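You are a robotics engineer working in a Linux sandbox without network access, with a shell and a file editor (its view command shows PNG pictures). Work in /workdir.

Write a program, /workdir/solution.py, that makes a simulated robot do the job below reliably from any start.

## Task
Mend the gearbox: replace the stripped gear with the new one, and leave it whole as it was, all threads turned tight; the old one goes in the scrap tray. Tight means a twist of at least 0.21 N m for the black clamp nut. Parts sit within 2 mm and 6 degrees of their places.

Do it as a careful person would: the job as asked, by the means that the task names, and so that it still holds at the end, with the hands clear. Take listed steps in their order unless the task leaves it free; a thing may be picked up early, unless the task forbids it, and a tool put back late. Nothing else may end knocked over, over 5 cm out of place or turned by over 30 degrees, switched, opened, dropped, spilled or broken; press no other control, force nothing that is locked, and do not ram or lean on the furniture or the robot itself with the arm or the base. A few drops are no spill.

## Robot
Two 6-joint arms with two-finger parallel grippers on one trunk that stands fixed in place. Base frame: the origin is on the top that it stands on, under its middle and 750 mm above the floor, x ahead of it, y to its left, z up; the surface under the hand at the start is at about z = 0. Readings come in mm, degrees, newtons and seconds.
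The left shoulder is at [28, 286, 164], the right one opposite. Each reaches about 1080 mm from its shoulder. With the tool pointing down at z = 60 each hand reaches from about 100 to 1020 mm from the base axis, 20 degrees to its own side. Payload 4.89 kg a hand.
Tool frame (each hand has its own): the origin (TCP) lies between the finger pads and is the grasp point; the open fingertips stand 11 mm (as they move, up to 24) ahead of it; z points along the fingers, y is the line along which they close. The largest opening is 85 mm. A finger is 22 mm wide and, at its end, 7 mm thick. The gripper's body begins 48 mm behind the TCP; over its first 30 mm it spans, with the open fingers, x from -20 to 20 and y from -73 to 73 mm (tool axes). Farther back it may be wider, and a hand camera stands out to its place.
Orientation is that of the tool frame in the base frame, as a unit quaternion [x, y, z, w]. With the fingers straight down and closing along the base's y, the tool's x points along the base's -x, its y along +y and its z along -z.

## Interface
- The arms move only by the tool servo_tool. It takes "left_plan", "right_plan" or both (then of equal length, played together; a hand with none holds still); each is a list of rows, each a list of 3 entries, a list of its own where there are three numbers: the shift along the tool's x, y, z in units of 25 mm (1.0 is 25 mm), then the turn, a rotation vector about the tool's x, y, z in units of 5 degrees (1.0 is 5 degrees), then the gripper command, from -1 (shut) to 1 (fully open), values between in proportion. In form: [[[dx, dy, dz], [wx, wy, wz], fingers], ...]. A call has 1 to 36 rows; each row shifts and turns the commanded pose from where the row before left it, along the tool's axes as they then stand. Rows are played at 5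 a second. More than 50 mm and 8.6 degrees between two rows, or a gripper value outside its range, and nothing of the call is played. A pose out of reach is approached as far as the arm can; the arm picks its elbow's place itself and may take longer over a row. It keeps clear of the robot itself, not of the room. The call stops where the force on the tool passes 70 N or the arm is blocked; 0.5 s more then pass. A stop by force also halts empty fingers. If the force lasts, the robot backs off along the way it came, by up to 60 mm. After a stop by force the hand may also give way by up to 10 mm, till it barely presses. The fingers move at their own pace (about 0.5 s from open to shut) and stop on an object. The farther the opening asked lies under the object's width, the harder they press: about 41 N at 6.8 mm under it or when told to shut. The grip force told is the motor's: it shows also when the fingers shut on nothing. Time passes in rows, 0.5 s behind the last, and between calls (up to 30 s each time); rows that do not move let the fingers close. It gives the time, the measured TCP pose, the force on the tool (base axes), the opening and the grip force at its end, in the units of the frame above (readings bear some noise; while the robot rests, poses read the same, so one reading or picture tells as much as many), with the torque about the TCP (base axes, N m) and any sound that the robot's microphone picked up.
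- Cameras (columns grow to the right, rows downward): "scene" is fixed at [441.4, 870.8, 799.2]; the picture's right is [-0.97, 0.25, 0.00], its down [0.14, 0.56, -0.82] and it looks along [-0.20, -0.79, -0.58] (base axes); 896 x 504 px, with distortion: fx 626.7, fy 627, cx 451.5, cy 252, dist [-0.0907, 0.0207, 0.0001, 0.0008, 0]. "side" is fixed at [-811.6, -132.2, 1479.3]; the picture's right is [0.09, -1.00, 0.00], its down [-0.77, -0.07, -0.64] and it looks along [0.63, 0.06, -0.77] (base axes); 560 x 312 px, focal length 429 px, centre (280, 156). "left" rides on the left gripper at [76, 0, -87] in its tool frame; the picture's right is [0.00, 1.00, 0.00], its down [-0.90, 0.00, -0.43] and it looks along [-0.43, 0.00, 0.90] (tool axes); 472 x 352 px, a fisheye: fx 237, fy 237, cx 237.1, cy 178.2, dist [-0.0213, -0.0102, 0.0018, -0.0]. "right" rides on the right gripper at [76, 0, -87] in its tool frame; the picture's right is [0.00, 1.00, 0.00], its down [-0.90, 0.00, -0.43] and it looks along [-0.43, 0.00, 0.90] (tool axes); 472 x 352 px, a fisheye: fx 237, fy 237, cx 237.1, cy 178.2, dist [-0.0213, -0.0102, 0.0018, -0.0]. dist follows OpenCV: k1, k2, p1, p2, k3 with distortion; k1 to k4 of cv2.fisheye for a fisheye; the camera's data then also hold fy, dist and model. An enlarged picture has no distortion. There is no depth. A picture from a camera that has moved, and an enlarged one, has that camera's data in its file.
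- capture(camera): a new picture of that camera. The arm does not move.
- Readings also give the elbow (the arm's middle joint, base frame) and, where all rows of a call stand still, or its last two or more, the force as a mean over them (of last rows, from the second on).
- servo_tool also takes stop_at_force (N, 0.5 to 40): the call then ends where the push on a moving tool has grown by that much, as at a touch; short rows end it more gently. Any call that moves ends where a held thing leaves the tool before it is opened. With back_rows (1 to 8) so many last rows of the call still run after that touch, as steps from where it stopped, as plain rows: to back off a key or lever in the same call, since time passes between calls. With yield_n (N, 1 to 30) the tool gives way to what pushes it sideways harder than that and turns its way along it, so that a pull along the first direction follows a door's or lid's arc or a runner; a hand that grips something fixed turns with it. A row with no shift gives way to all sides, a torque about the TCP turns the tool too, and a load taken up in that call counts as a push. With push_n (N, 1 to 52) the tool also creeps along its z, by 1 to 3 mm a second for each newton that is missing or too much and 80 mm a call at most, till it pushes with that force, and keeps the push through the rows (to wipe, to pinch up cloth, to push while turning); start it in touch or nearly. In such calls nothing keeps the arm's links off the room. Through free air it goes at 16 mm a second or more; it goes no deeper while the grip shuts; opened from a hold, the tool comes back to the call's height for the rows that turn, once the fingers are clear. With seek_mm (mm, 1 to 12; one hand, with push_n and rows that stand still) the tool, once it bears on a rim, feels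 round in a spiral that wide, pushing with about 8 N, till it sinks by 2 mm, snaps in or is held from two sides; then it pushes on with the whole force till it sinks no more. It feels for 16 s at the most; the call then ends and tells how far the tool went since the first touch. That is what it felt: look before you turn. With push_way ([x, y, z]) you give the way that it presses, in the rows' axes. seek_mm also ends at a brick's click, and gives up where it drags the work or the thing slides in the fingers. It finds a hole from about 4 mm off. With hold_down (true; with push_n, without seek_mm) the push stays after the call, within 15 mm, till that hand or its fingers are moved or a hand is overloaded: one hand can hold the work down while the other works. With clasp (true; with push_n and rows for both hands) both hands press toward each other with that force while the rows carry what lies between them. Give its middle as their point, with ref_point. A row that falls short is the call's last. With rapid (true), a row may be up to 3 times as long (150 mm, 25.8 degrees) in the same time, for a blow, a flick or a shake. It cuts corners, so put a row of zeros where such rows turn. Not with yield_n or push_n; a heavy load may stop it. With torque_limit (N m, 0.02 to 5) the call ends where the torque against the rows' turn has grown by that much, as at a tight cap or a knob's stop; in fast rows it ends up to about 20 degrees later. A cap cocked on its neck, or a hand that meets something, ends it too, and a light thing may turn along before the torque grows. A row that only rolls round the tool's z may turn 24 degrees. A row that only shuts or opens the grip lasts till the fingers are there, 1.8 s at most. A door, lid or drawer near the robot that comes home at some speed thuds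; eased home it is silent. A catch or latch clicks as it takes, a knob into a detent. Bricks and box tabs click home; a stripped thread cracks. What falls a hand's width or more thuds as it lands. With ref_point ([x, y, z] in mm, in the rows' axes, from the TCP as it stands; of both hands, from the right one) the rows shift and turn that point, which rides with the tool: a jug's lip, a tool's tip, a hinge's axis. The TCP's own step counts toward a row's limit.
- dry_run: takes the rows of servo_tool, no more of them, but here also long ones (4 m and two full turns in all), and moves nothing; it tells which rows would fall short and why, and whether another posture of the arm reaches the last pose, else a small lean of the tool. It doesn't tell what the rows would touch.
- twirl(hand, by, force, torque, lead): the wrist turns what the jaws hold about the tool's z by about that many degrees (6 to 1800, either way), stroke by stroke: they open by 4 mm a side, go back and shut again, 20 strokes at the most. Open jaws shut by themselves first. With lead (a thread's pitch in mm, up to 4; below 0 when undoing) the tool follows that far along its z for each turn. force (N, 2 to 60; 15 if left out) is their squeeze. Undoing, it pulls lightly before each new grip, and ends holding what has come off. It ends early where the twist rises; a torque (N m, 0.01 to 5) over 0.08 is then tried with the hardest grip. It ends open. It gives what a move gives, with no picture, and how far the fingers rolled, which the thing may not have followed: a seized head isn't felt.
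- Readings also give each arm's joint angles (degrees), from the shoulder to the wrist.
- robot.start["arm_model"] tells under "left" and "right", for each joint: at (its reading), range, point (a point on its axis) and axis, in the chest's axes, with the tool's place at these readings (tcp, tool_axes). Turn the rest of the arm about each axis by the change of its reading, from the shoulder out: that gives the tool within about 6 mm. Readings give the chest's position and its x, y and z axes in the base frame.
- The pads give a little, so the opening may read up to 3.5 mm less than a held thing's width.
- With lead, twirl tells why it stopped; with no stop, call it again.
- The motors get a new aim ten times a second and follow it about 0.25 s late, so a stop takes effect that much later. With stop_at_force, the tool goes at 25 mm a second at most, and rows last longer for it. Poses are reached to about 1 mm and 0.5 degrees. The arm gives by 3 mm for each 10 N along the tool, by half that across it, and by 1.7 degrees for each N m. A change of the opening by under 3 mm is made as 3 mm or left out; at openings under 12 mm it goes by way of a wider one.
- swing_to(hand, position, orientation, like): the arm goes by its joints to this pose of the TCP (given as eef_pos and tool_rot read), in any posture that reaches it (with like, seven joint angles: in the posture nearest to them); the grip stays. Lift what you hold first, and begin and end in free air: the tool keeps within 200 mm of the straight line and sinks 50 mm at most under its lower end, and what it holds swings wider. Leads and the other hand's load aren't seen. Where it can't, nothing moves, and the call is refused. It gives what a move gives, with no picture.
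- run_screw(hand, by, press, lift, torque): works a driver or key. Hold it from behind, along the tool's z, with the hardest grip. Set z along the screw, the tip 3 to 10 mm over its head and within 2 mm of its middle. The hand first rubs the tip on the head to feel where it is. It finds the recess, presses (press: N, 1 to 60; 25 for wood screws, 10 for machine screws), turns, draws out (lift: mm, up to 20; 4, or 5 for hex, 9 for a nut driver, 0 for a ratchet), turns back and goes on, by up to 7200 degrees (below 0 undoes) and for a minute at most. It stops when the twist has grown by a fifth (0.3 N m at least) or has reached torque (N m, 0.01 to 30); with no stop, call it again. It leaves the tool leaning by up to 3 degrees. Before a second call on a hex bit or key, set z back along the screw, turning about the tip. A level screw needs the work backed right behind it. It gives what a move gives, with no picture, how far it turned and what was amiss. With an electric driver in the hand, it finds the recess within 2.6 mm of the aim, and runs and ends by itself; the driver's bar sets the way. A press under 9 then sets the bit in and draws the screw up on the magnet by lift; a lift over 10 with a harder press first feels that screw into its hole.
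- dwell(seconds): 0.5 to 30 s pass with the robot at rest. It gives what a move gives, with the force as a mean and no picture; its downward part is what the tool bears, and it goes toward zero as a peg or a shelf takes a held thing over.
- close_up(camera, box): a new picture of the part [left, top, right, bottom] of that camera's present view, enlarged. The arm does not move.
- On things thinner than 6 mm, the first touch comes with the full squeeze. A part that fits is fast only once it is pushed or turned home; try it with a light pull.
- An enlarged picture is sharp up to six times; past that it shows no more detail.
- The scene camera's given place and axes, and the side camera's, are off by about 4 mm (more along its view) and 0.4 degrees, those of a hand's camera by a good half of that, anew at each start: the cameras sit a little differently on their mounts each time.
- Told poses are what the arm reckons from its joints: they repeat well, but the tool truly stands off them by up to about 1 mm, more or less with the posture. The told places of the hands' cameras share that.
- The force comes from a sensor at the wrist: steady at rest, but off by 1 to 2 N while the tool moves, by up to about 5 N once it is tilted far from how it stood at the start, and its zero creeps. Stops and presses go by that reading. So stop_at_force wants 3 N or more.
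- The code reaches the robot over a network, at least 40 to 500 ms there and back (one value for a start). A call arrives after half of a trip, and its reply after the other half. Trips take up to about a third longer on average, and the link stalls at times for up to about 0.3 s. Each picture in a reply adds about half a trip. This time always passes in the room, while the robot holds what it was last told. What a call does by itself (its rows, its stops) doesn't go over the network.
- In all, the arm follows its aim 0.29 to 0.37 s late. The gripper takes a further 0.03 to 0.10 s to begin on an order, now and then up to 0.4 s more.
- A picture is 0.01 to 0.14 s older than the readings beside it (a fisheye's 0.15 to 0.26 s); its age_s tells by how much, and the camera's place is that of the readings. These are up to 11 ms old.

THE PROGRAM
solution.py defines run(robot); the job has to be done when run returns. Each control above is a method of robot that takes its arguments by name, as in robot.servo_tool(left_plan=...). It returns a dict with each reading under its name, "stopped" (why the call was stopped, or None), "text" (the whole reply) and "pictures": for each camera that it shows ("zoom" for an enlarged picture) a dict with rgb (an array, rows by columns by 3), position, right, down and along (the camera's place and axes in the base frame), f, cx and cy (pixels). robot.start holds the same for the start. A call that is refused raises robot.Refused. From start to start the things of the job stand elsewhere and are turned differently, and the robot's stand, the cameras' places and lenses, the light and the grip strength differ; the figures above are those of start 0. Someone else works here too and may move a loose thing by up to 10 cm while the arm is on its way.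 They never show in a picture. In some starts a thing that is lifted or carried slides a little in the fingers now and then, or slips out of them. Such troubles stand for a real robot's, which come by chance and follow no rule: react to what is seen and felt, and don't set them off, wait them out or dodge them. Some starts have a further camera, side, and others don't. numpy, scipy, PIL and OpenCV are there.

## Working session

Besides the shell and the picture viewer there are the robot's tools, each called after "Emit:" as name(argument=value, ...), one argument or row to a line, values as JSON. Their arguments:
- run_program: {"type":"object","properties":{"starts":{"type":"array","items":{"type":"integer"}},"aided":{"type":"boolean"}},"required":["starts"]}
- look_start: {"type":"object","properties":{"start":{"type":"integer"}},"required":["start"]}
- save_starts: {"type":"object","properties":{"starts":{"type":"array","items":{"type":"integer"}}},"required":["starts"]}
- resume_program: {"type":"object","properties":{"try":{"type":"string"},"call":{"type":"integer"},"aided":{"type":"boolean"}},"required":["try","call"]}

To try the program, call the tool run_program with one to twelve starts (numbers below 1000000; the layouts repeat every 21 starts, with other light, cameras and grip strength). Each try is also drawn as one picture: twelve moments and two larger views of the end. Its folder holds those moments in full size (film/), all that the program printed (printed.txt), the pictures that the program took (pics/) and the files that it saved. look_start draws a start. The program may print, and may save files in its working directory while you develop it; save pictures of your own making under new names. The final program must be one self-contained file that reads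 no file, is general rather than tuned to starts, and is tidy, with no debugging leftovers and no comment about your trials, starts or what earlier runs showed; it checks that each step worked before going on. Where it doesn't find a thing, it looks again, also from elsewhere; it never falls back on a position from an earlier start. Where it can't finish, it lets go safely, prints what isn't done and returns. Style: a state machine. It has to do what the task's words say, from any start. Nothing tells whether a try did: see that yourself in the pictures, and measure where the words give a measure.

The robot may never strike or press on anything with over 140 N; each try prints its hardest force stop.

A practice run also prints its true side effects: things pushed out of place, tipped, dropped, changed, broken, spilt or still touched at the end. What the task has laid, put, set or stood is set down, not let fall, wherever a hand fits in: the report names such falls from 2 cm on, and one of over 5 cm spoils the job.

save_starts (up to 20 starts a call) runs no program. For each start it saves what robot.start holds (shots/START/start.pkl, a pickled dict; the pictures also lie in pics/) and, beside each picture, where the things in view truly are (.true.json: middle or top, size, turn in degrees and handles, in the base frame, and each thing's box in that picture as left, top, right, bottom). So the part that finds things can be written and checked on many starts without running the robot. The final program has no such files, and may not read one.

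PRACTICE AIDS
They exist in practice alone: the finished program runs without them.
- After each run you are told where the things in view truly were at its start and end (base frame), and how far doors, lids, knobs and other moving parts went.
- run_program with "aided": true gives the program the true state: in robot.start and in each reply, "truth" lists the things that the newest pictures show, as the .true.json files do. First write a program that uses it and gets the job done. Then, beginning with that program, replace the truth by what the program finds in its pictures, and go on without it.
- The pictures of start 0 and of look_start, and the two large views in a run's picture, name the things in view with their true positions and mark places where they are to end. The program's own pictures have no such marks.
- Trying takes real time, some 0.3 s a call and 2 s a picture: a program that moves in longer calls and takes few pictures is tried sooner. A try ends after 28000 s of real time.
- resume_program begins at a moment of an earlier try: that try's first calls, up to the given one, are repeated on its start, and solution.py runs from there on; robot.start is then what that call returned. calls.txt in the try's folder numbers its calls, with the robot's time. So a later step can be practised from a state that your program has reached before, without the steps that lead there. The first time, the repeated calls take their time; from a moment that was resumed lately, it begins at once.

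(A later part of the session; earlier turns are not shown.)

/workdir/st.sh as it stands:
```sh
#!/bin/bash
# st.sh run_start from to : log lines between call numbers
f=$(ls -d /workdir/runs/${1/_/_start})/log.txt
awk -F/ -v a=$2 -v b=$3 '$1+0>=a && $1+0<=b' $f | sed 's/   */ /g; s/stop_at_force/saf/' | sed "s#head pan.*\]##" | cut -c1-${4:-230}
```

```bash
cd /workdir && n=$(grep -m1 "PRINT" runs/036_start642/log.txt | cut -d/ -f1); ./st.sh 036_642 $((n-1)) $((n+150)) 190 | grep "STATE\|PRINT\|plan\|sight\|sort_in\|stopped\| 1 (.* 3[0-9]\.[0-9]$" | head -70;  grep -B12 -A12 "reaches no place" runs/036_start535/log.txt | sed 's/   */ /g' | cut -c1-170
```

```text
167/276 r 11 {'saf': 5} (211.4 479.5 152.1) q-58 F (1.7 -0.3 -0.9) T0.05 op 9.9 3.9 stopped in row 11 (right hand): the held thing left the tool; the commanded pose is now the measured one
168/277 r 1 (211.4 479.5 152.3) q-56 F (1.6 -0.4 -0.7) T0.07 op 0.0 30.1
168/277 PRINT lift: the cover slipped out of the fingers
168/277 STATE recover cover table right cpu47
169/278 STATE search cover table right cpu47
182/298 sightings cover v22 | 0.59 (211.2 482.9 101.0) y93.4 t16.1 err (0.2 0.1 -0.3) y0 truetilt 18 | 0.15 (182.3 451.8 44.9) y70.3 t29.9 err (-38.9 -21.1 -33.5) y-23 truetilt 18
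191/340 sightings cover v25 | 0.54 (210.2 482.2 95.3) y92.7 t15.5 err (-1.4 -0.7 -5.9) y-0 truetilt 18 | 0.15 (232.6 501.3 94.1) y93.2 t153.8 err (16.9 20.2 -17.7) y0 truetilt 18
191/340 sort_in cover askew (210.2 482.2 95.3) y92.7 t15.5 err (-1.4 -0.7 -5.9) y-0 truetilt 18
191/340 STATE approach cover table right cpu123
191/340 plan left lean 15 w 38 (216.3 476.4 124.9) y-142.7 t159.9 taker None
193/373 STATE take cover table left cpu125
193/373 plan left lean 15 w 38 (216.3 476.4 124.9) y-142.7 t159.9 taker None
197/379 l 5 {'saf': 6} (216.3 476.3 126.9) q-5 F (0.1 0.3 1.4) T0.05 op 50.5 0.2 stopped in row 5 (left hand): touch
197/379 PRINT take: the fingers did not get hold of the cover
197/379 STATE recover cover table left cpu125
199/382 STATE withdraw cover table left cpu125
201/386 STATE search cover table left cpu125
214/410 sightings cover v28 | 0.60 (210.1 482.8 100.2) y94.6 t17.9 err (0.2 1.1 -1.3) y1 truetilt 19 | 0.14 (181.5 455.6 47.6) y112.3 t26.2 err (-17.6 -20.7 -42.5) y18 truetilt 19
223/452 sightings cover v31 | 0.53 (208.6 482.0 94.8) y92.9 t18.2 err (-2.3 0.1 -6.9) y-1 truetilt 19 | 0.11 (190.4 507.7 113.2) y105.7 t29.4 err (-17.5 26.7 7.3) y12 truetilt 19
223/452 sort_in cover askew (208.6 482.0 94.8) y92.9 t18.2 err (-2.3 0.1 -6.9) y-1 truetilt 19
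223/452 STATE approach cover table left cpu208
223/452 plan left lean -15 w 38 (215.8 477.0 124.3) y67.3 t162.5 taker None
225/488 STATE take cover table left cpu211
225/488 plan left lean -15 w 38 (215.8 477.0 124.3) y67.3 t162.5 taker None
229/494 l 5 {'saf': 6} (216.5 476.8 126.6) q-160 F (0.8 0.6 0.5) T0.07 op 50.5 0.6 stopped in row 5 (left hand): touch
229/494 PRINT take: the fingers did not get hold of the cover
229/494 STATE recover cover table left cpu211
231/498 STATE search cover table left cpu211
244/523 sightings cover v34 | 0.59 (210.0 482.7 99.7) y94.6 t17.1 err (1.0 1.0 -0.5) y1 truetilt 18 | 0.17 (185.4 464.4 67.6) y-128.5 t142.1 err (-13.9 39.5 -50.3) y137 truetilt 18
253/565 sightings cover v37 | 0.54 (208.8 481.2 94.6) y93.7 t15.0 err (-0.8 -0.6 -4.3) y-0 truetilt 18 | 0.13 (230.3 503.4 76.0) y112.4 t52.6 err (24.8 42.0 5.6) y18 truetilt 18
253/565 sort_in cover askew (208.8 481.2 94.6) y93.7 t15.0 err (-0.8 -0.6 -4.3) y-0 truetilt 18
253/565 STATE approach cover table left cpu280
253/565 plan left lean 15 w 38 (216.9 475.5 123.7) y-170.9 t153.3 taker None
255/598 STATE take cover table left cpu283
255/598 plan left lean 15 w 38 (216.9 475.5 123.7) y-170.9 t153.3 taker None
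260/606 l 1 (218.2 477.2 126.0) q-25 F (0.0 5.3 8.9) T0.04 op 38.0 37.8
260/606 STATE lift cover table left cpu283
261/607 l 7 {'saf': 5} (217.8 477.2 127.0) q-25 F (2.3 1.1 1.9) T0.00 op 38.0 38.3 stopped in row 3 (left hand): touch
262/608 l 1 (218.2 477.5 126.7) q-26 F (3.5 6.8 1.0) T0.36 op 38.0 38.0
263/610 l 6 {'saf': 5} (216.7 475.5 151.5) q-27 F (0.5 0.5 -0.1) T0.07 op 0.0 28.8 stopped in row 6 (left hand): the held thing left the tool; the commanded pose is now the measured one
263/610 PRINT lift: the cover slipped out of the fingers
263/610 STATE recover cover table left cpu283
264/612 STATE withdraw cover table left cpu283
266/615 STATE search cover table left cpu283
275/630 sightings cover v40 | 0.53 (209.4 481.7 97.9) y93.1 t17.9 err (-2.4 -2.2 -3.6) y2 truetilt 18 | 0.23 (185.7 462.8 42.0) y113.0 t151.8 err (-20.1 -19.6 -62.9) y22 truetilt 18
284/674 sightings cover v43 | 0.51 (212.4 483.3 95.7) y92.2 t17.5 err (0.0 -0.6 -5.7) y1 truetilt 18 | 0.21 (226.4 456.8 117.4) y87.9 t147.2 err (10.4 -16.7 -7.6) y-3 truetilt 18
297/724 sightings cover v46 | 0.37 (216.2 483.4 111.3) y89.6 t165.3 err (0.0 3.0 -4.4) y-1 truetilt 18 | 0.15 (178.0 458.6 35.9) y115.3 t26.2 err (-20.4 -19.5 -56.3) y24 truetilt 18
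306/766 sightings cover v49 | 0.52 (211.9 483.3 97.1) y90.2 t19.0 err (-1.6 -0.6 -5.4) y-1 truetilt 18 | 0.19 (203.9 513.1 47.3) y99.7 t26.3 err (-4.4 30.4 -59.9) y9 truetilt 18
306/766 sort_in cover askew (211.9 483.3 97.1) y90.2 t19.0 err (-1.6 -0.6 -5.4) y-1 truetilt 18
306/766 STATE approach cover table left cpu402
306/766 plan left lean 0 w 38 (216.7 475.4 124.0) y2.9 t161.0 taker None
308/797 STATE take cover table left cpu403
308/797 plan left lean 0 w 38 (216.7 475.4 124.0) y2.9 t161.0 taker None
311/801 l 5 {'saf': 6} (216.9 475.2 125.7) q142 F (-0.1 -0.8 0.8) T0.00 op 50.5 0.2 stopped in row 5 (left hand): touch
312/803 l 1 (216.9 476.1 128.3) q142 F (-0.9 4.1 5.9) T0.06 op 38.0 37.6
312/803 STATE lift cover table left cpu404
313/805 STATE set_down cover table left cpu404
317/825 sight_load 0.9 hold (1.4 1.0 26.8) (268.5 161.2 125.0) y-88.4 t1.0 err (-0.2 1.2 -0.0) y1 truetilt 1
218/463 STATE lift stripped gear scrap right cpu134
219/465 r 6 (550.4 183.2 152.3) q-65 F (1.6 -0.5 -0.2) T-0.05 op 26.8 33.1
219/465 STATE set_down stripped gear scrap right cpu134
221/477 r 36 (235.6 -620.7 423.0) q-17 F (-0.7 1.0 -1.5) T0.01 op 26.8 32.3
222/480 r 12 (193.0 -609.5 153.6) q3 F (-1.4 1.6 -0.9) T-0.05 op 26.8 33.4
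223/480 loc v40 n354 share 0.26 (193.7 -607.3 115.9) y-169.8 t0.4 d (0.3 -0.9 -0.1) -0.1
223/480 loc v40 n354 share 0.26 (193.8 -607.4 115.9) y-169.8 t1.2 d (0.4 -1.0 -0.1) -0.1
223/480 loc v40 n354 share 0.71 (193.7 -606.6 120.5) y-170.0 t10.3 d (0.3 -0.2 7.5) -0.3
223/480 loc v40 n354 share 0.65 (193.5 -607.1 119.8) y-170.1 t9.5 d (0.1 -0.7 9.9) -0.4
223/480 loc v40 n354 share 0.13 (196.4 -611.0 109.1) y-162.6 t0.4 d (3.0 -4.6 2.1) 7.1
223/480 sight_load 10.5 hold (-5.4 0.3 32.8) (193.7 -606.6 120.5) y-170.0 t10.3 err (0.5 0.6 -0.6) y-1 truetilt 10
223/480 STATE set_down stripped gear scrap right cpu138
223/480 PRINT set_down: the right hand reaches no place for the stripped gear
223/480 STATE recover stripped gear table right cpu138
223/480 STATE set_down stripped gear table right cpu138
225/483 r 5 (348.0 -696.6 153.0) q30 F (0.0 0.7 -0.4) T0.00 op 26.8 32.5
226/483 loc v41 n354 share 0.66 (347.8 -699.4 120.4) y-170.1 t0.0 d (-0.3 0.3 0.5) 0.0
226/483 loc v41 n354 share 0.65 (347.8 -699.2 120.6) y-170.1 t0.1 d (-0.3 0.4 0.7) 0.0
226/483 loc v41 n354 share 0.66 (347.8 -699.2 120.6) y-170.2 t0.1 d (-0.3 0.4 3.7) 0.0
226/483 loc v41 n354 share 0.66 (347.8 -699.2 120.6) y-170.1 t0.1 d (-0.3 0.4 6.7) 0.0
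226/483 loc v41 n354 share 0.66 (347.8 -699.3 120.6) y-170.1 t0.0 d (-0.3 0.4 9.7) 0.0
226/483 sight_load 0.1 hold (-5.2 0.0 32.3) (347.8 -699.4 120.4) y-170.1 t0.0 err (0.8 0.6 -0.5) y-0 truetilt 0
227/489 r 23 {'stop_at_force': 5} (348.1 -697.1 43.1) q30 F (-0.4 0.1 -0.6) T0.00 op 26.8 32.7
228/491 r 11 {'stop_at_force': 4} (348.3 -697.5 32.9) q30 F (-0.3 0.2 -0.4) T0.00 op 26.8 33.0 stopped in row 8 (right hand): touch
228/491 STATE release stripped gear table right cpu140
```

```bash
cd /workdir && wc -l src/*.py && cat src/i_job.py
```

```text
    87 src/a_geometry.py
    89 src/b_view.py
   282 src/c_edges.py
   292 src/d_things.py
    70 src/e_arm.py
   212 src/f_hand.py
   240 src/g_plan.py
   303 src/h_eyes.py
   546 src/i_job.py
  2121 total
# ---------------------------------------------------------------------------------------------- the job

SNUG, TIGHT, TIGHT_ENOUGH, MOST_TURNS = 0.12, 0.30, 0.25, 12
STEEPEST_LEAN, TIPPED, RELAY_COST = 45, 8, 150.0
MOST_SETBACKS_IN_A_ROW, MOST_STEPS = 10, 400


class Mender:
    """The state machine. Each state is a method that checks its own result and returns the next state."""

    def __init__(self, robot):
        self.robot, self.hands = robot, [Hand(robot, "left"), Hand(robot, "right")]
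        self.bench, self.room = Bench(), Room()
        self.planner = Planner(self.hands, self.room)
        self.eyes = Eyes(self.bench, self.room, self.planner)
        self.hand = self.hands[0]
        self.part = self.goal = self.grasp = self.target = self.taker = self.missing = None
        self.surveyed = self.giving_up = False
        self.nut_height = self.nut_twist = 0.0
        self.setbacks = self.seating_tries = 0

    def run(self):
        state, steps_left = self.survey, MOST_STEPS
        while state and steps_left:
            try:
                state = state()
            except (Trouble, self.robot.Refused) as trouble:
                print(f"{state.__name__}: {trouble}")
                self.missing = getattr(trouble, "thing", self.missing)
                self.setbacks += 1
                state = self.recover
            steps_left -= 1
            if self.setbacks >= MOST_SETBACKS_IN_A_ROW or steps_left < 15:
                self.giving_up, steps_left = True, min(steps_left, 15)
        self.leave_off()

    # ---- getting to know the table

    def survey(self):
        """Looks over the table from high above; after a setback from other places."""
        for hand in self.hands:
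            hand.move(raised(hand.aim, max(420 - hand.aim[2, 3], 0)))
        aside = 35 * (self.setbacks % 5)
        for hand in sorted(self.hands, key=lambda hand: hand.side * hand.aim[1, 3]):
            for x, y, yaw in ((470, 200 + aside, 90), (300 + aside, 130, 0), (300 + aside, 350 + aside, 0)):
                tool = pointing_down([x, y * hand.side, 440], yaw * hand.side, 25)
                self.planner.make_way(hand, [tool])
                self.planner.travel(hand, tool)
                self.eyes.overlook(hand)
        return self.identify

    def identify(self):
        """Picks the things of the job out of the overviews and takes a closer look at them."""
        bench, eyes = self.bench, self.eyes
        scrap = red_tray(eyes.overviews, [300, 0], (380, 900))
        if scrap is None:
            raise Trouble("the scrap tray is not to be seen")
        cases, trays = eyes.guesses(bench.case), eyes.guesses(bench.spares)[:3 + 2 * self.setbacks]
        bench.scrap.pose, bench.spares.pose = scrap, trays[0]
        bench.move_case(cases[0])
        self.planner.things = bench.standing
        self.room.update(bench.standing())
        for tray in trays:
            if eyes.find(bench.new, raised(tray, bench.TRAY_FLOOR), tries=2):
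                bench.spares.pose, bench.new.place = tray, "table"
                break
        else:
            raise Trouble("the new gear is not to be seen")
        if not any(eyes.find(bench.case, guess) for guess in cases):
            raise Trouble("the gearbox is not to be seen")
        self.room.update(bench.standing())
        self.surveyed, self.setbacks = True, 0
        return self.choose

    def search(self):
        """Finds a thing again that was moved or has fallen."""
        thing, bench, eyes = self.missing, self.bench, self.eyes
        if not isinstance(thing, Part):
            found = eyes.find(thing, thing.pose)
        else:
            stood_upright = thing.place in ("table", "scrap") and self.setbacks < 3
            thing.place = "lost"
            aside = 170 * heading(100.0 * self.setbacks) * (self.setbacks > 3)
            found = (stood_upright and eyes.find(thing, thing.pose, 2)) or eyes.seek(thing, thing.pose[:3, 3] + aside)
            if found:
                bench.sort_in(thing)
        if not found:
            raise Trouble(f"the {thing.name} is not to be seen")
        self.missing = None
        return self.choose

    # ---- deciding

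    def choose(self):
        """Picks the next part to move and where it goes."""
        bench, last = self.bench, self.part
        astray = [part for part in bench.parts if part.place in ("lost", "askew")]
        if self.giving_up or not self.undone():
            return self.withdraw
        if self.missing:
            return self.search
        if astray:
            self.part, self.goal = astray[-1], "table"
            if self.part.place == "lost":
                self.missing = self.part
                return self.search
        elif bench.old.place == "scrap":
            self.part = next((part for part in bench.parts[2:] if part.place != "case"), bench.nut)
            self.goal = "case"
        else:
            self.part = bench.inside()[-1] if bench.old.place == "case" else bench.old
            self.goal = "scrap" if self.part is bench.old else "table"
        if self.part is not last:
            self.planner.failed.clear()
        return self.approach

    def undone(self):
        bench = self.bench
        return ([f"the {bench.old.name} is not in the scrap tray"] * (bench.old.place != "scrap")
                + [f"the {part.name} is not in its place" for part in bench.parts[2:] if part.place != "case"]
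                + ["the clamp nut has not been tightened"] * (self.nut_twist < TIGHT_ENOUGH))

    def targets(self):
        """The poses in which the part may end."""
        if self.goal == "case":
            return self.bench.seats(self.part)
        spots = [(0, 0)] + [(x, y) for x in (-20, 20) for y in (-12, 12)]
        return [self.bench.scrap.pose @ upright([x, y, self.bench.TRAY_FLOOR], yaw)
                for x, y in spots for yaw in range(0, 360, 60)]

    def stations(self, tool):
        """The poses that a hand passes to put a part down."""
        return [stood_off(tool, self.part.stand_off)] * (self.goal == "case") + [hovering(tool), tool]

    def delivery(self, hand, grasp):
        """The cost of bringing the part straight to its goal by this grasp, and the stations on that way."""
        part, planner = self.part, self.planner
        if self.goal == "table":
            return 0.0, []
        if self.goal == "case" and abs(grasp.lean) > part.most_lean:
            return np.inf, []
        ends = np.array([self.stations(target @ grasp.tool) for target in self.targets()])
        costs = planner.costs(hand, ends, finger_balls(part.width + 14))
        costs += planner.effort(hand, part.pose @ grasp.tool, ends[:, -1])
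        return costs.min(), ends[costs.argmin()]

    def relay(self):
        """The cost of bringing the part to its goal by way of the table, and the hand that takes it on from there."""
        part = self.part
        yaws = part.grasp_yaws[::1 if part is self.bench.cover else 5]
        grasps = [part.grasp(yaw, lean) for yaw in yaws for lean in range(-STEEPEST_LEAN, STEEPEST_LEAN + 1, 15)]
        costs = [min(self.delivery(hand, grasp)[0] for grasp in grasps) for hand in self.hands]
        return RELAY_COST * (1 + 2 * part.relays) + min(costs), self.hands[np.argmin(costs)]

    def drawbacks(self, grasps):
        """Rates grasps: the best come straight down, across the cover, and with room for the fingers."""
        part, clutter, costs = self.part, self.bench.clutter(self.part), []
        for grasp in grasps:
            tool = part.pose @ grasp.tool
            cramped = 0 if part.place == "case" else max(3 - finger_room(tool, grasp.width, clutter), 0)
            lengthwise = abs(grasp.tool[0, 0]) if part is self.bench.cover else 0
            costs.append(1.5 * abs(grasp.lean) + 180 - tilt_of(tool) + 10 * lengthwise + 40 * cramped)
        return np.array(costs)

    def plan(self, hands):
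        """Chooses the hand and its grasp. Where no hand reaches both ends, the part goes by way of the table."""
        part, planner = self.part, self.planner
        grasps = part.grasps(part.most_lean if part.place == "case" else STEEPEST_LEAN)
        if not grasps:
            raise Trouble(f"the {part.name} cannot be taken as it lies")
        tools = np.array([part.pose @ grasp.tool for grasp in grasps])
        drawbacks, relay, least = self.drawbacks(grasps), self.relay(), np.inf
        for hand in hands:
            costs = drawbacks + planner.costs(hand, [[tool, hovering(tool)] for tool in tools], finger_balls(50))
            costs += planner.effort(hand, hand.aim, tools) + 12 * (not hand.calibrated) + 4 * (hand.aim[2, 3] > 400)
            if self.goal == "table" and len(hands) > 1:
                places, place_costs = self.parking_places(part, part.pose)
                costs += (place_costs + self.access(hand, places)).min()
            for index in np.argsort(costs):
                if costs[index] >= least:
                    break
                direct = self.delivery(hand, grasps[index])[0]
                cost, taker = (direct, None) if direct < relay[0] else relay
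                if costs[index] + cost < least:
                    least, self.hand, self.grasp, self.taker = costs[index] + cost, hand, grasps[index], taker
        if least == np.inf:
            raise Trouble(f"no hand reaches the {part.name}")
        return part.pose @ self.grasp.tool

    # ---- taking a part

    def approach(self):
        """Hovers over the part and measures it."""
        tool = self.plan(self.hands)
        later = [] if self.taker else self.delivery(self.hand, self.grasp)[1]
        self.hand.spread = WIDE_OPEN
        self.planner.make_way(self.hand, [hovering(tool), tool], later)
        self.planner.travel(self.hand, hovering(tool))
        if self.part.place != "askew":
            self.eyes.sight(self.hand, self.part)
        return self.take

    def take(self):
        """Comes down around the part and shuts the fingers on it."""
        hand, part, bench = self.hand, self.part, self.bench
        tool = self.plan([hand])
        if apart(tool, hand.aim) > 6 or length(turn_of(inverse(tool) @ hand.aim)) > 8:
            self.planner.make_way(hand, [hovering(tool), tool])
            self.planner.travel(hand, hovering(tool))
        top = max(part.pose[2, 3] + part.size[2], {"case": 88, "askew": 100}.get(part.place, 0))
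        way = unit(UP - tool[2, 1] * tool[:3, 1])
        clear = shift(*way * (top + 8 - part.pose[2, 3] - part.bite))
        hand.spread = self.grasp.width + 12
        hand.move(clear @ tool, 30)
        if part.place == "table":
            self.eyes.sight(hand, part)
            tool = part.pose @ self.grasp.tool
        hand.settle(clear @ tool, (0.6, 0.6, 1.0))
        blocked = hand.feel(tool, 6, 5) and length((hand.tool - tool)[:3, 3]) > 2
        if blocked or not hand.grip(part, self.grasp.width):
            self.planner.failed.append((hand, tool))
            if self.setbacks > 1:
                part.place = "lost"
            raise Trouble(f"the fingers did not get hold of the {part.name}")
        self.seating_tries = 0
        if part is bench.nut and part.place == "case":
            self.target, self.nut_twist, self.nut_height = bench.seats(part)[0], 0.0, part.pose[2, 3] - part.seat[2]
            return self.run_down if self.goal == "case" else self.unscrew
        return self.lift

    def thread_holds(self):
        """Pulls lightly at the nut."""
        return self.hand.feel(raised(self.hand.aim, 3), 3, 1)

    def note_nut(self, height):
        """Notes how far up its stud the nut should be by the turns made."""
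        self.part.pose, self.nut_height = raised(self.target, np.clip(height, 0, self.bench.THREAD)), height

    def turn_nut(self, roll, **options):
        """Rolls the wrist to an angle while following the thread. Tells whether the twist stopped it."""
        start = self.hand.posture().roll[0]
        stopped = self.hand.roll(roll - start, (roll - start) / 360, **options)
        self.note_nut(self.nut_height - (self.hand.posture().roll[0] - start) / 360)
        return stopped

    def regrip(self, roll):
        """Lets go of the nut and takes it again with the wrist at another angle. Gives the twist read in between."""
        hand, nut = self.hand, self.bench.nut
        point = [*carried(hand.tool, PINCH * UP)[:2], (nut.pose @ nut.grasp(0).tool)[2, 3]]
        hand.set_fingers(nut.width + 8)
        hand.roll(roll - hand.posture().roll[0])
        hand.settle(pointing_down(point, yaw_of(hand.aim) + 180), (0.7, 0.7, 1.2))
        idle = hand.twist
        hand.set_fingers(SHUT)
        return idle

    def unscrew(self):
        low, high = self.planner.roll_range(self.hand, self.hand.aim)
        while self.nut_height < MOST_TURNS:
            self.turn_nut(low)
            if not self.thread_holds():
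                return self.lift
            self.regrip(high)
        raise Trouble("the nut does not come off")

    def lift(self):
        hand, part = self.hand, self.part
        if part.place == "table":
            hand.move(hovering(hand.aim), 25)
        elif not hand.draw_up(max(HOVER_HEIGHT, hand.aim[2, 3] + 20)):
            raise Trouble(f"the {part.name} is stuck")
        part.place = "hand"
        return self.carry

    def carry(self):
        """Decides what becomes of the held part."""
        if self.hand.holds_by_foot and not self.giving_up:
            return self.hand_over
        if self.taker or self.missing or self.giving_up or self.seating_tries >= 3 or self.setbacks >= 4:
            self.goal = "table"
        return self.aim if self.goal == "case" else self.set_down

    def hand_over(self):
        """Passes a part that is held by its foot to the other hand, which takes it by its top."""
        giver, part, planner = self.hand, self.part, self.planner
        taker, back = planner.other(giver), shift(z=-HANDOVER_GAP)
        self.eyes.sight_load(giver)
        across = bearing(inverse(giver.hold)[:3, 1])
        yaws = sorted(part.grasp_yaws, key=lambda yaw: abs(wrap(yaw - across, 180)))[:2]
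        taker.spread = part.width + 12
        pose, grasp = planner.meeting(giver, [part.grasp(yaw) for yaw in yaws])
        planner.make_way(giver, [pose @ inverse(giver.hold)])
        planner.travel(giver, pose @ inverse(giver.hold))
        self.eyes.sight_load(giver)
        part.pose = giver.tool @ giver.hold
        tool = part.pose @ grasp.tool
        planner.travel(taker, tool @ back)
        blocked = taker.feel(tool, 5, 5) and length((taker.tool - tool)[:3, 3]) > 4
        if blocked or not taker.grip(part, grasp.width):
            taker.move(tool @ back, 15)
            raise Trouble(f"the {taker.name} hand did not get hold of the {part.name}")
        self.hand = taker
        giver.let_go()
        giver.move(giver.aim @ back, 15)
        return self.carry

    # ---- putting a part down

    def pick_target(self, targets, costs=0.0):
        """Of poses for the held part, the one that the hand gets to best."""
        hand = self.hand
        ends = np.array([self.stations(target @ inverse(hand.hold)) for target in targets])
        costs = costs + self.planner.costs(hand, ends, finger_balls(self.part.width + 14))
        costs += self.planner.effort(hand, hand.aim, ends[:, -1])
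        if costs.min() == np.inf:
            self.goal = "table"
            raise Trouble(f"the {hand.name} hand reaches no place for the {self.part.name}")
        self.planner.make_way(hand, ends[costs.argmin()])
        return targets[costs.argmin()]

    def parking_places(self, part, here, taker=None):
        """Poses for a part on bare table, and their drawbacks. The best are near, roomy and behind nothing tall."""
        spots = self.room.floor[::2, ::2].reshape(-1, 3)
        spots = spots[(self.room.bare_radius(spots) > 40) & (length(spots - here[:3, 3]) < 600) & (spots[:, 0] > 70)]
        yaws = yaw_of(here) + np.arange(0, 360, 30 if part is self.bench.cover else 90)
        poses = np.array([upright(spot, yaw) for spot in spots for yaw in yaws]).reshape(-1, 4, 4)
        footprint = riding(poses, np.vstack([part.balls(), [0, 0, 10, 38]]))
        room = np.min([self.room.bare_radius(footprint[..., :3])]
                      + [thing.level_distance(footprint[..., :3]) for thing in self.bench.standing()], 0)
        room = (room - footprint[..., 3]).min(1)
        costs = length(poses[:, :2, 3] - here[:2, 3]) / 35 + 0.4 * np.maximum(45 - room, 0) + 1e6 * (room < 10)
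        lanes = rod(hovering(here)[:3, 3], poses[:, :3, 3] + HOVER_HEIGHT * UP, 85, 10)[:, 1:-1]
        costs += part.size[0] / 200 * np.clip(-self.room.gaps(lanes).min(1), 0, 50)
        if taker:
            distance = length((poses[:, :3, 3] - shoulder_of(taker.side))[:, :2])
            costs += 1e6 * ((distance < 270) | (distance > 850))
        best = [index for index in np.argsort(costs)[:120 * len(yaws)] if costs[index] < 1e6]
        if not best:
            raise Trouble(f"there is no free place for the {part.name}")
        return poses[best], costs[best] + (self.access(taker, poses[best]) if taker else 0)

    def hindrance(self, poses):
        """How much a part at each of these poses is in the way of the cover, to its parking place or back from it."""
        cover, end = self.bench.cover, self.bench.cover.pose
        if cover.place == "case":
            places, costs = self.parking_places(cover, cover.pose)
            costs += np.min([self.access(hand, places) + self.access(hand, [cover.pose]) for hand in self.hands], 0)
            end = places[costs.argmin()]
        lane = np.linspace(self.bench.case.pose[:3, 3], carried(end, [cover.middle, 0, 0]), 12)
        return 0.25 * np.clip(150 - length(poses[:, None, :3, 3] - lane).min(1), 0, 60)

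    def access(self, hand, poses):
        """What it costs a hand to reach straight down to each of these poses."""
        tools = [[pointing_down(pose[:3, 3] + height * UP) for height in (35, HOVER_HEIGHT)] for pose in poses]
        return np.minimum(self.planner.costs(hand, tools, finger_balls(50)), RELAY_COST)

    def set_down(self):
        """Lowers the held part onto the table or into the scrap tray until it stands."""
        hand, part, bench = self.hand, self.part, self.bench
        if self.goal == "scrap":
            targets = self.targets()
            self.target = self.pick_target(targets, np.array([0.5 * apart(t, bench.scrap.pose) for t in targets]))
        else:
            places, costs = self.parking_places(part, hand.aim @ hand.hold, self.taker)
            if part is bench.nut:
                costs += self.hindrance(places)
            if hand.holds_by_foot:
                places = places @ shift(z=part.size[2]) @ turn(x=180)
            self.target = self.pick_target(places, costs)
        self.planner.travel(hand, hovering(self.target @ inverse(hand.hold)))
        if self.eyes.sight_load(hand) > TIPPED:
            return self.carry
        if self.goal == "scrap":
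            self.eyes.sight_scrap_tray(hand, self.target)
        tool = self.target @ inverse(hand.hold)
        touched = hand.feel(raised(tool, 10), 5, 5) or hand.feel(raised(tool, -9), 4)
        if not touched or self.height() > min(7 + 4 * self.setbacks, 22):
            self.planner.failed += [(hand, tool)] * 2
            raise Trouble(f"the {part.name} did not come to stand where it should")
        return self.release

    def release(self):
        """Lets go, draws back and sees that the part stands where it should."""
        hand, part = self.hand, self.part
        hand.let_go()
        part.pose, part.place, part.relays = self.target, self.goal, part.relays + bool(self.taker)
        hand.move(hovering(hand.aim), 30)
        hand.set_fingers(WIDE_OPEN)
        if hand.calibrated:
            self.eyes.sight(hand, part)
        elif not self.eyes.find(part, part.pose):
            raise Missing(part)
        self.setbacks = 0
        return self.choose

    # ---- building up

    def aim(self):
        """Measures the gearbox and the held part, and brings the part over its seat."""
        hand = self.hand
        target = self.pick_target(self.targets())
        self.planner.travel(hand, stood_off(target @ inverse(hand.hold), self.part.stand_off))
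        if self.eyes.sight_load(hand) > TIPPED:
            return self.carry
        self.eyes.sight_case(hand)
        self.target = min(self.targets(), key=lambda seat: abs(wrap(yaw_of(seat) - yaw_of(target))))
        hand.move(hovering(self.target @ inverse(hand.hold)), 30)
        return self.seat

    def height(self):
        """How far the held part is above its target."""
        return (self.hand.tool @ self.hand.hold)[2, 3] - self.target[2, 3]

    def sink(self):
        """Lowers the held part as far as it goes; where it catches on a shaft's edge, a firmer push follows."""
        hand = self.hand
        for _ in range(3):
            if not hand.feel(raised(hand.aim, -self.height() - 9), 5):
                raise Trouble(f"nothing was felt under the {self.part.name}")
            caught = self.height()
            if caught < 9:
                return
            hand.feel(raised(hand.aim, -5), 9, 1)
            if self.height() > caught - 1:
                return

    def seat(self):
        """Lowers the part onto its shaft, feeling for the hole and turning teeth into mesh where need be."""
        hand, part, bench = self.hand, self.part, self.bench
        self.seating_tries += 1
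        entry = {bench.new: 87, bench.output: 90, bench.cover: 98, bench.nut: 87}[part] - part.seat[2]
        above = raised(self.target @ inverse(hand.hold), entry + 5)
        hand.feel(above, 6, 5)
        hand.settle(above)
        self.sink()
        if part is bench.nut:
            return self.catch_thread
        if self.height() > 13:
            hand.press([hand.aim] * 3, 6, seek_mm=3)
            self.sink()
        for angle in (1, -2, 3, -4) if part is bench.cover else (4, -8, 12):
            if 4 < self.height() < 13:
                held = hand.aim @ hand.hold
                turns = np.linspace(0, angle, abs(angle) + 1)[1:]
                hand.press([held @ turn(z=by) @ inverse(hand.hold) for by in turns], 4)
        if 1.2 < self.height() <= 4:
            hand.press([hand.aim] * 2, 6)
        if self.height() > 4:
            raise Trouble(f"the {part.name} did not go home")
        return self.release

    def catch_thread(self):
        """Sees that the nut has taken its thread. Where it has tipped in the fingers, they take it anew."""
        hand, nut = self.hand, self.part
        if not self.thread_holds():
            hand.feel(raised(hand.aim, -8), 4)
            hand.press([hand.aim] * 3, 8, seek_mm=4)
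            if not self.thread_holds():
                raise Trouble("the nut did not catch its thread")
        hand.follow([raised(hand.aim, -1)])
        nut.place = "case"
        self.note_nut(self.bench.THREAD)
        if tilt_of(hand.aim) < 177:
            self.regrip(hand.posture().roll[0])
        return self.run_down

    def run_down(self):
        """Screws the nut down stroke by stroke until it feels snug."""
        low, high = self.planner.roll_range(self.hand, self.hand.aim)
        while self.nut_height > self.bench.THREAD - MOST_TURNS:
            if self.turn_nut(high, torque_limit=SNUG):
                return self.tighten
            self.regrip(low)
        raise Trouble("the nut does not run down")

    def tighten(self):
        """Turns on in small steps until the wrist reads a twist well over the one asked for."""
        hand, twists = self.hand, []
        low, high = self.planner.roll_range(hand, hand.aim)
        idle = self.regrip(max(min(hand.posture().roll[0], high - 70), low))
        while len(twists) < 17:
            hand.roll(4)
            twists.append(hand.twist - idle)
            held = min(twists[-2:]) if len(twists) > 1 else 0.0
            levelled = np.median(twists[-5:]) if len(twists) > 9 else 0.0
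            if held > TIGHT or levelled > TIGHT_ENOUGH:
                self.nut_twist = max(held, levelled)
                return self.release
            if len(twists) > 5 and np.median(twists[-3:]) < 0.7 * SNUG:
                return self.run_down
        raise Trouble("the nut does not get tight")

    # ---- setbacks and ending

    def recover(self):
        """Gets the hand clear after a setback and takes up the work as the bench now stands."""
        hand = self.hand
        if self.setbacks > 1:
            self.planner.failed.append((hand, hand.aim))
        if hand.load and hand.load.place != "hand":
            hand.let_go()
        if not hand.draw_up(HOVER_HEIGHT) and hand.load:
            hand.load.pose, hand.load.place = hand.tool @ hand.hold, "lost"
            return self.recover
        if not hand.load:
            hand.set_fingers(WIDE_OPEN)
        if self.missing is self.bench.case:
            hand.calibrated = False
        if self.part and self.part.place == "askew":
            self.part.place = "lost"
        if hand.load:
            return self.carry
        if not self.surveyed and not self.giving_up:
            return self.survey
        return self.choose if self.setbacks % 2 else self.withdraw

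    def withdraw(self):
        """Takes the hands up and out of the way, for a fresh start or for good."""
        for hand in self.hands:
            if hand.aim[2, 3] < 400:
                self.planner.clears(hand, self.planner.rests(hand)[:1])
                if not self.planner.retires(hand):
                    raise Trouble(f"the {hand.name} arm found no way up")
        return self.choose if self.undone() and not self.giving_up else self.stand_back

    def stand_back(self):
        """Swings the raised arms inward, which draws the shoulders' housings back from what is on the table."""
        for hand in self.hands:
            if not any(self.planner.gets_to(hand, waiting(hand.side, swing)) for swing in (-12, 0)):
                print(f"The {hand.name} arm stays where it is.")

    def leave_off(self):
        """Puts down what a hand may still hold, and tells how the job stands."""
        for hand in self.hands:
            if hand.load:
                hand.feel(raised(hand.aim, -hand.aim[2, 3]), 4, 5)
                hand.let_go()
                hand.draw_up(HOVER_HEIGHT)
        if self.undone():
            print(f"Not done: {'; '.join(self.undone())}.")
        else:
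            print(f"The gearbox is mended; its nut was turned to {self.nut_twist:.2f} N m.")


def run(robot):
    Mender(robot).run()
```

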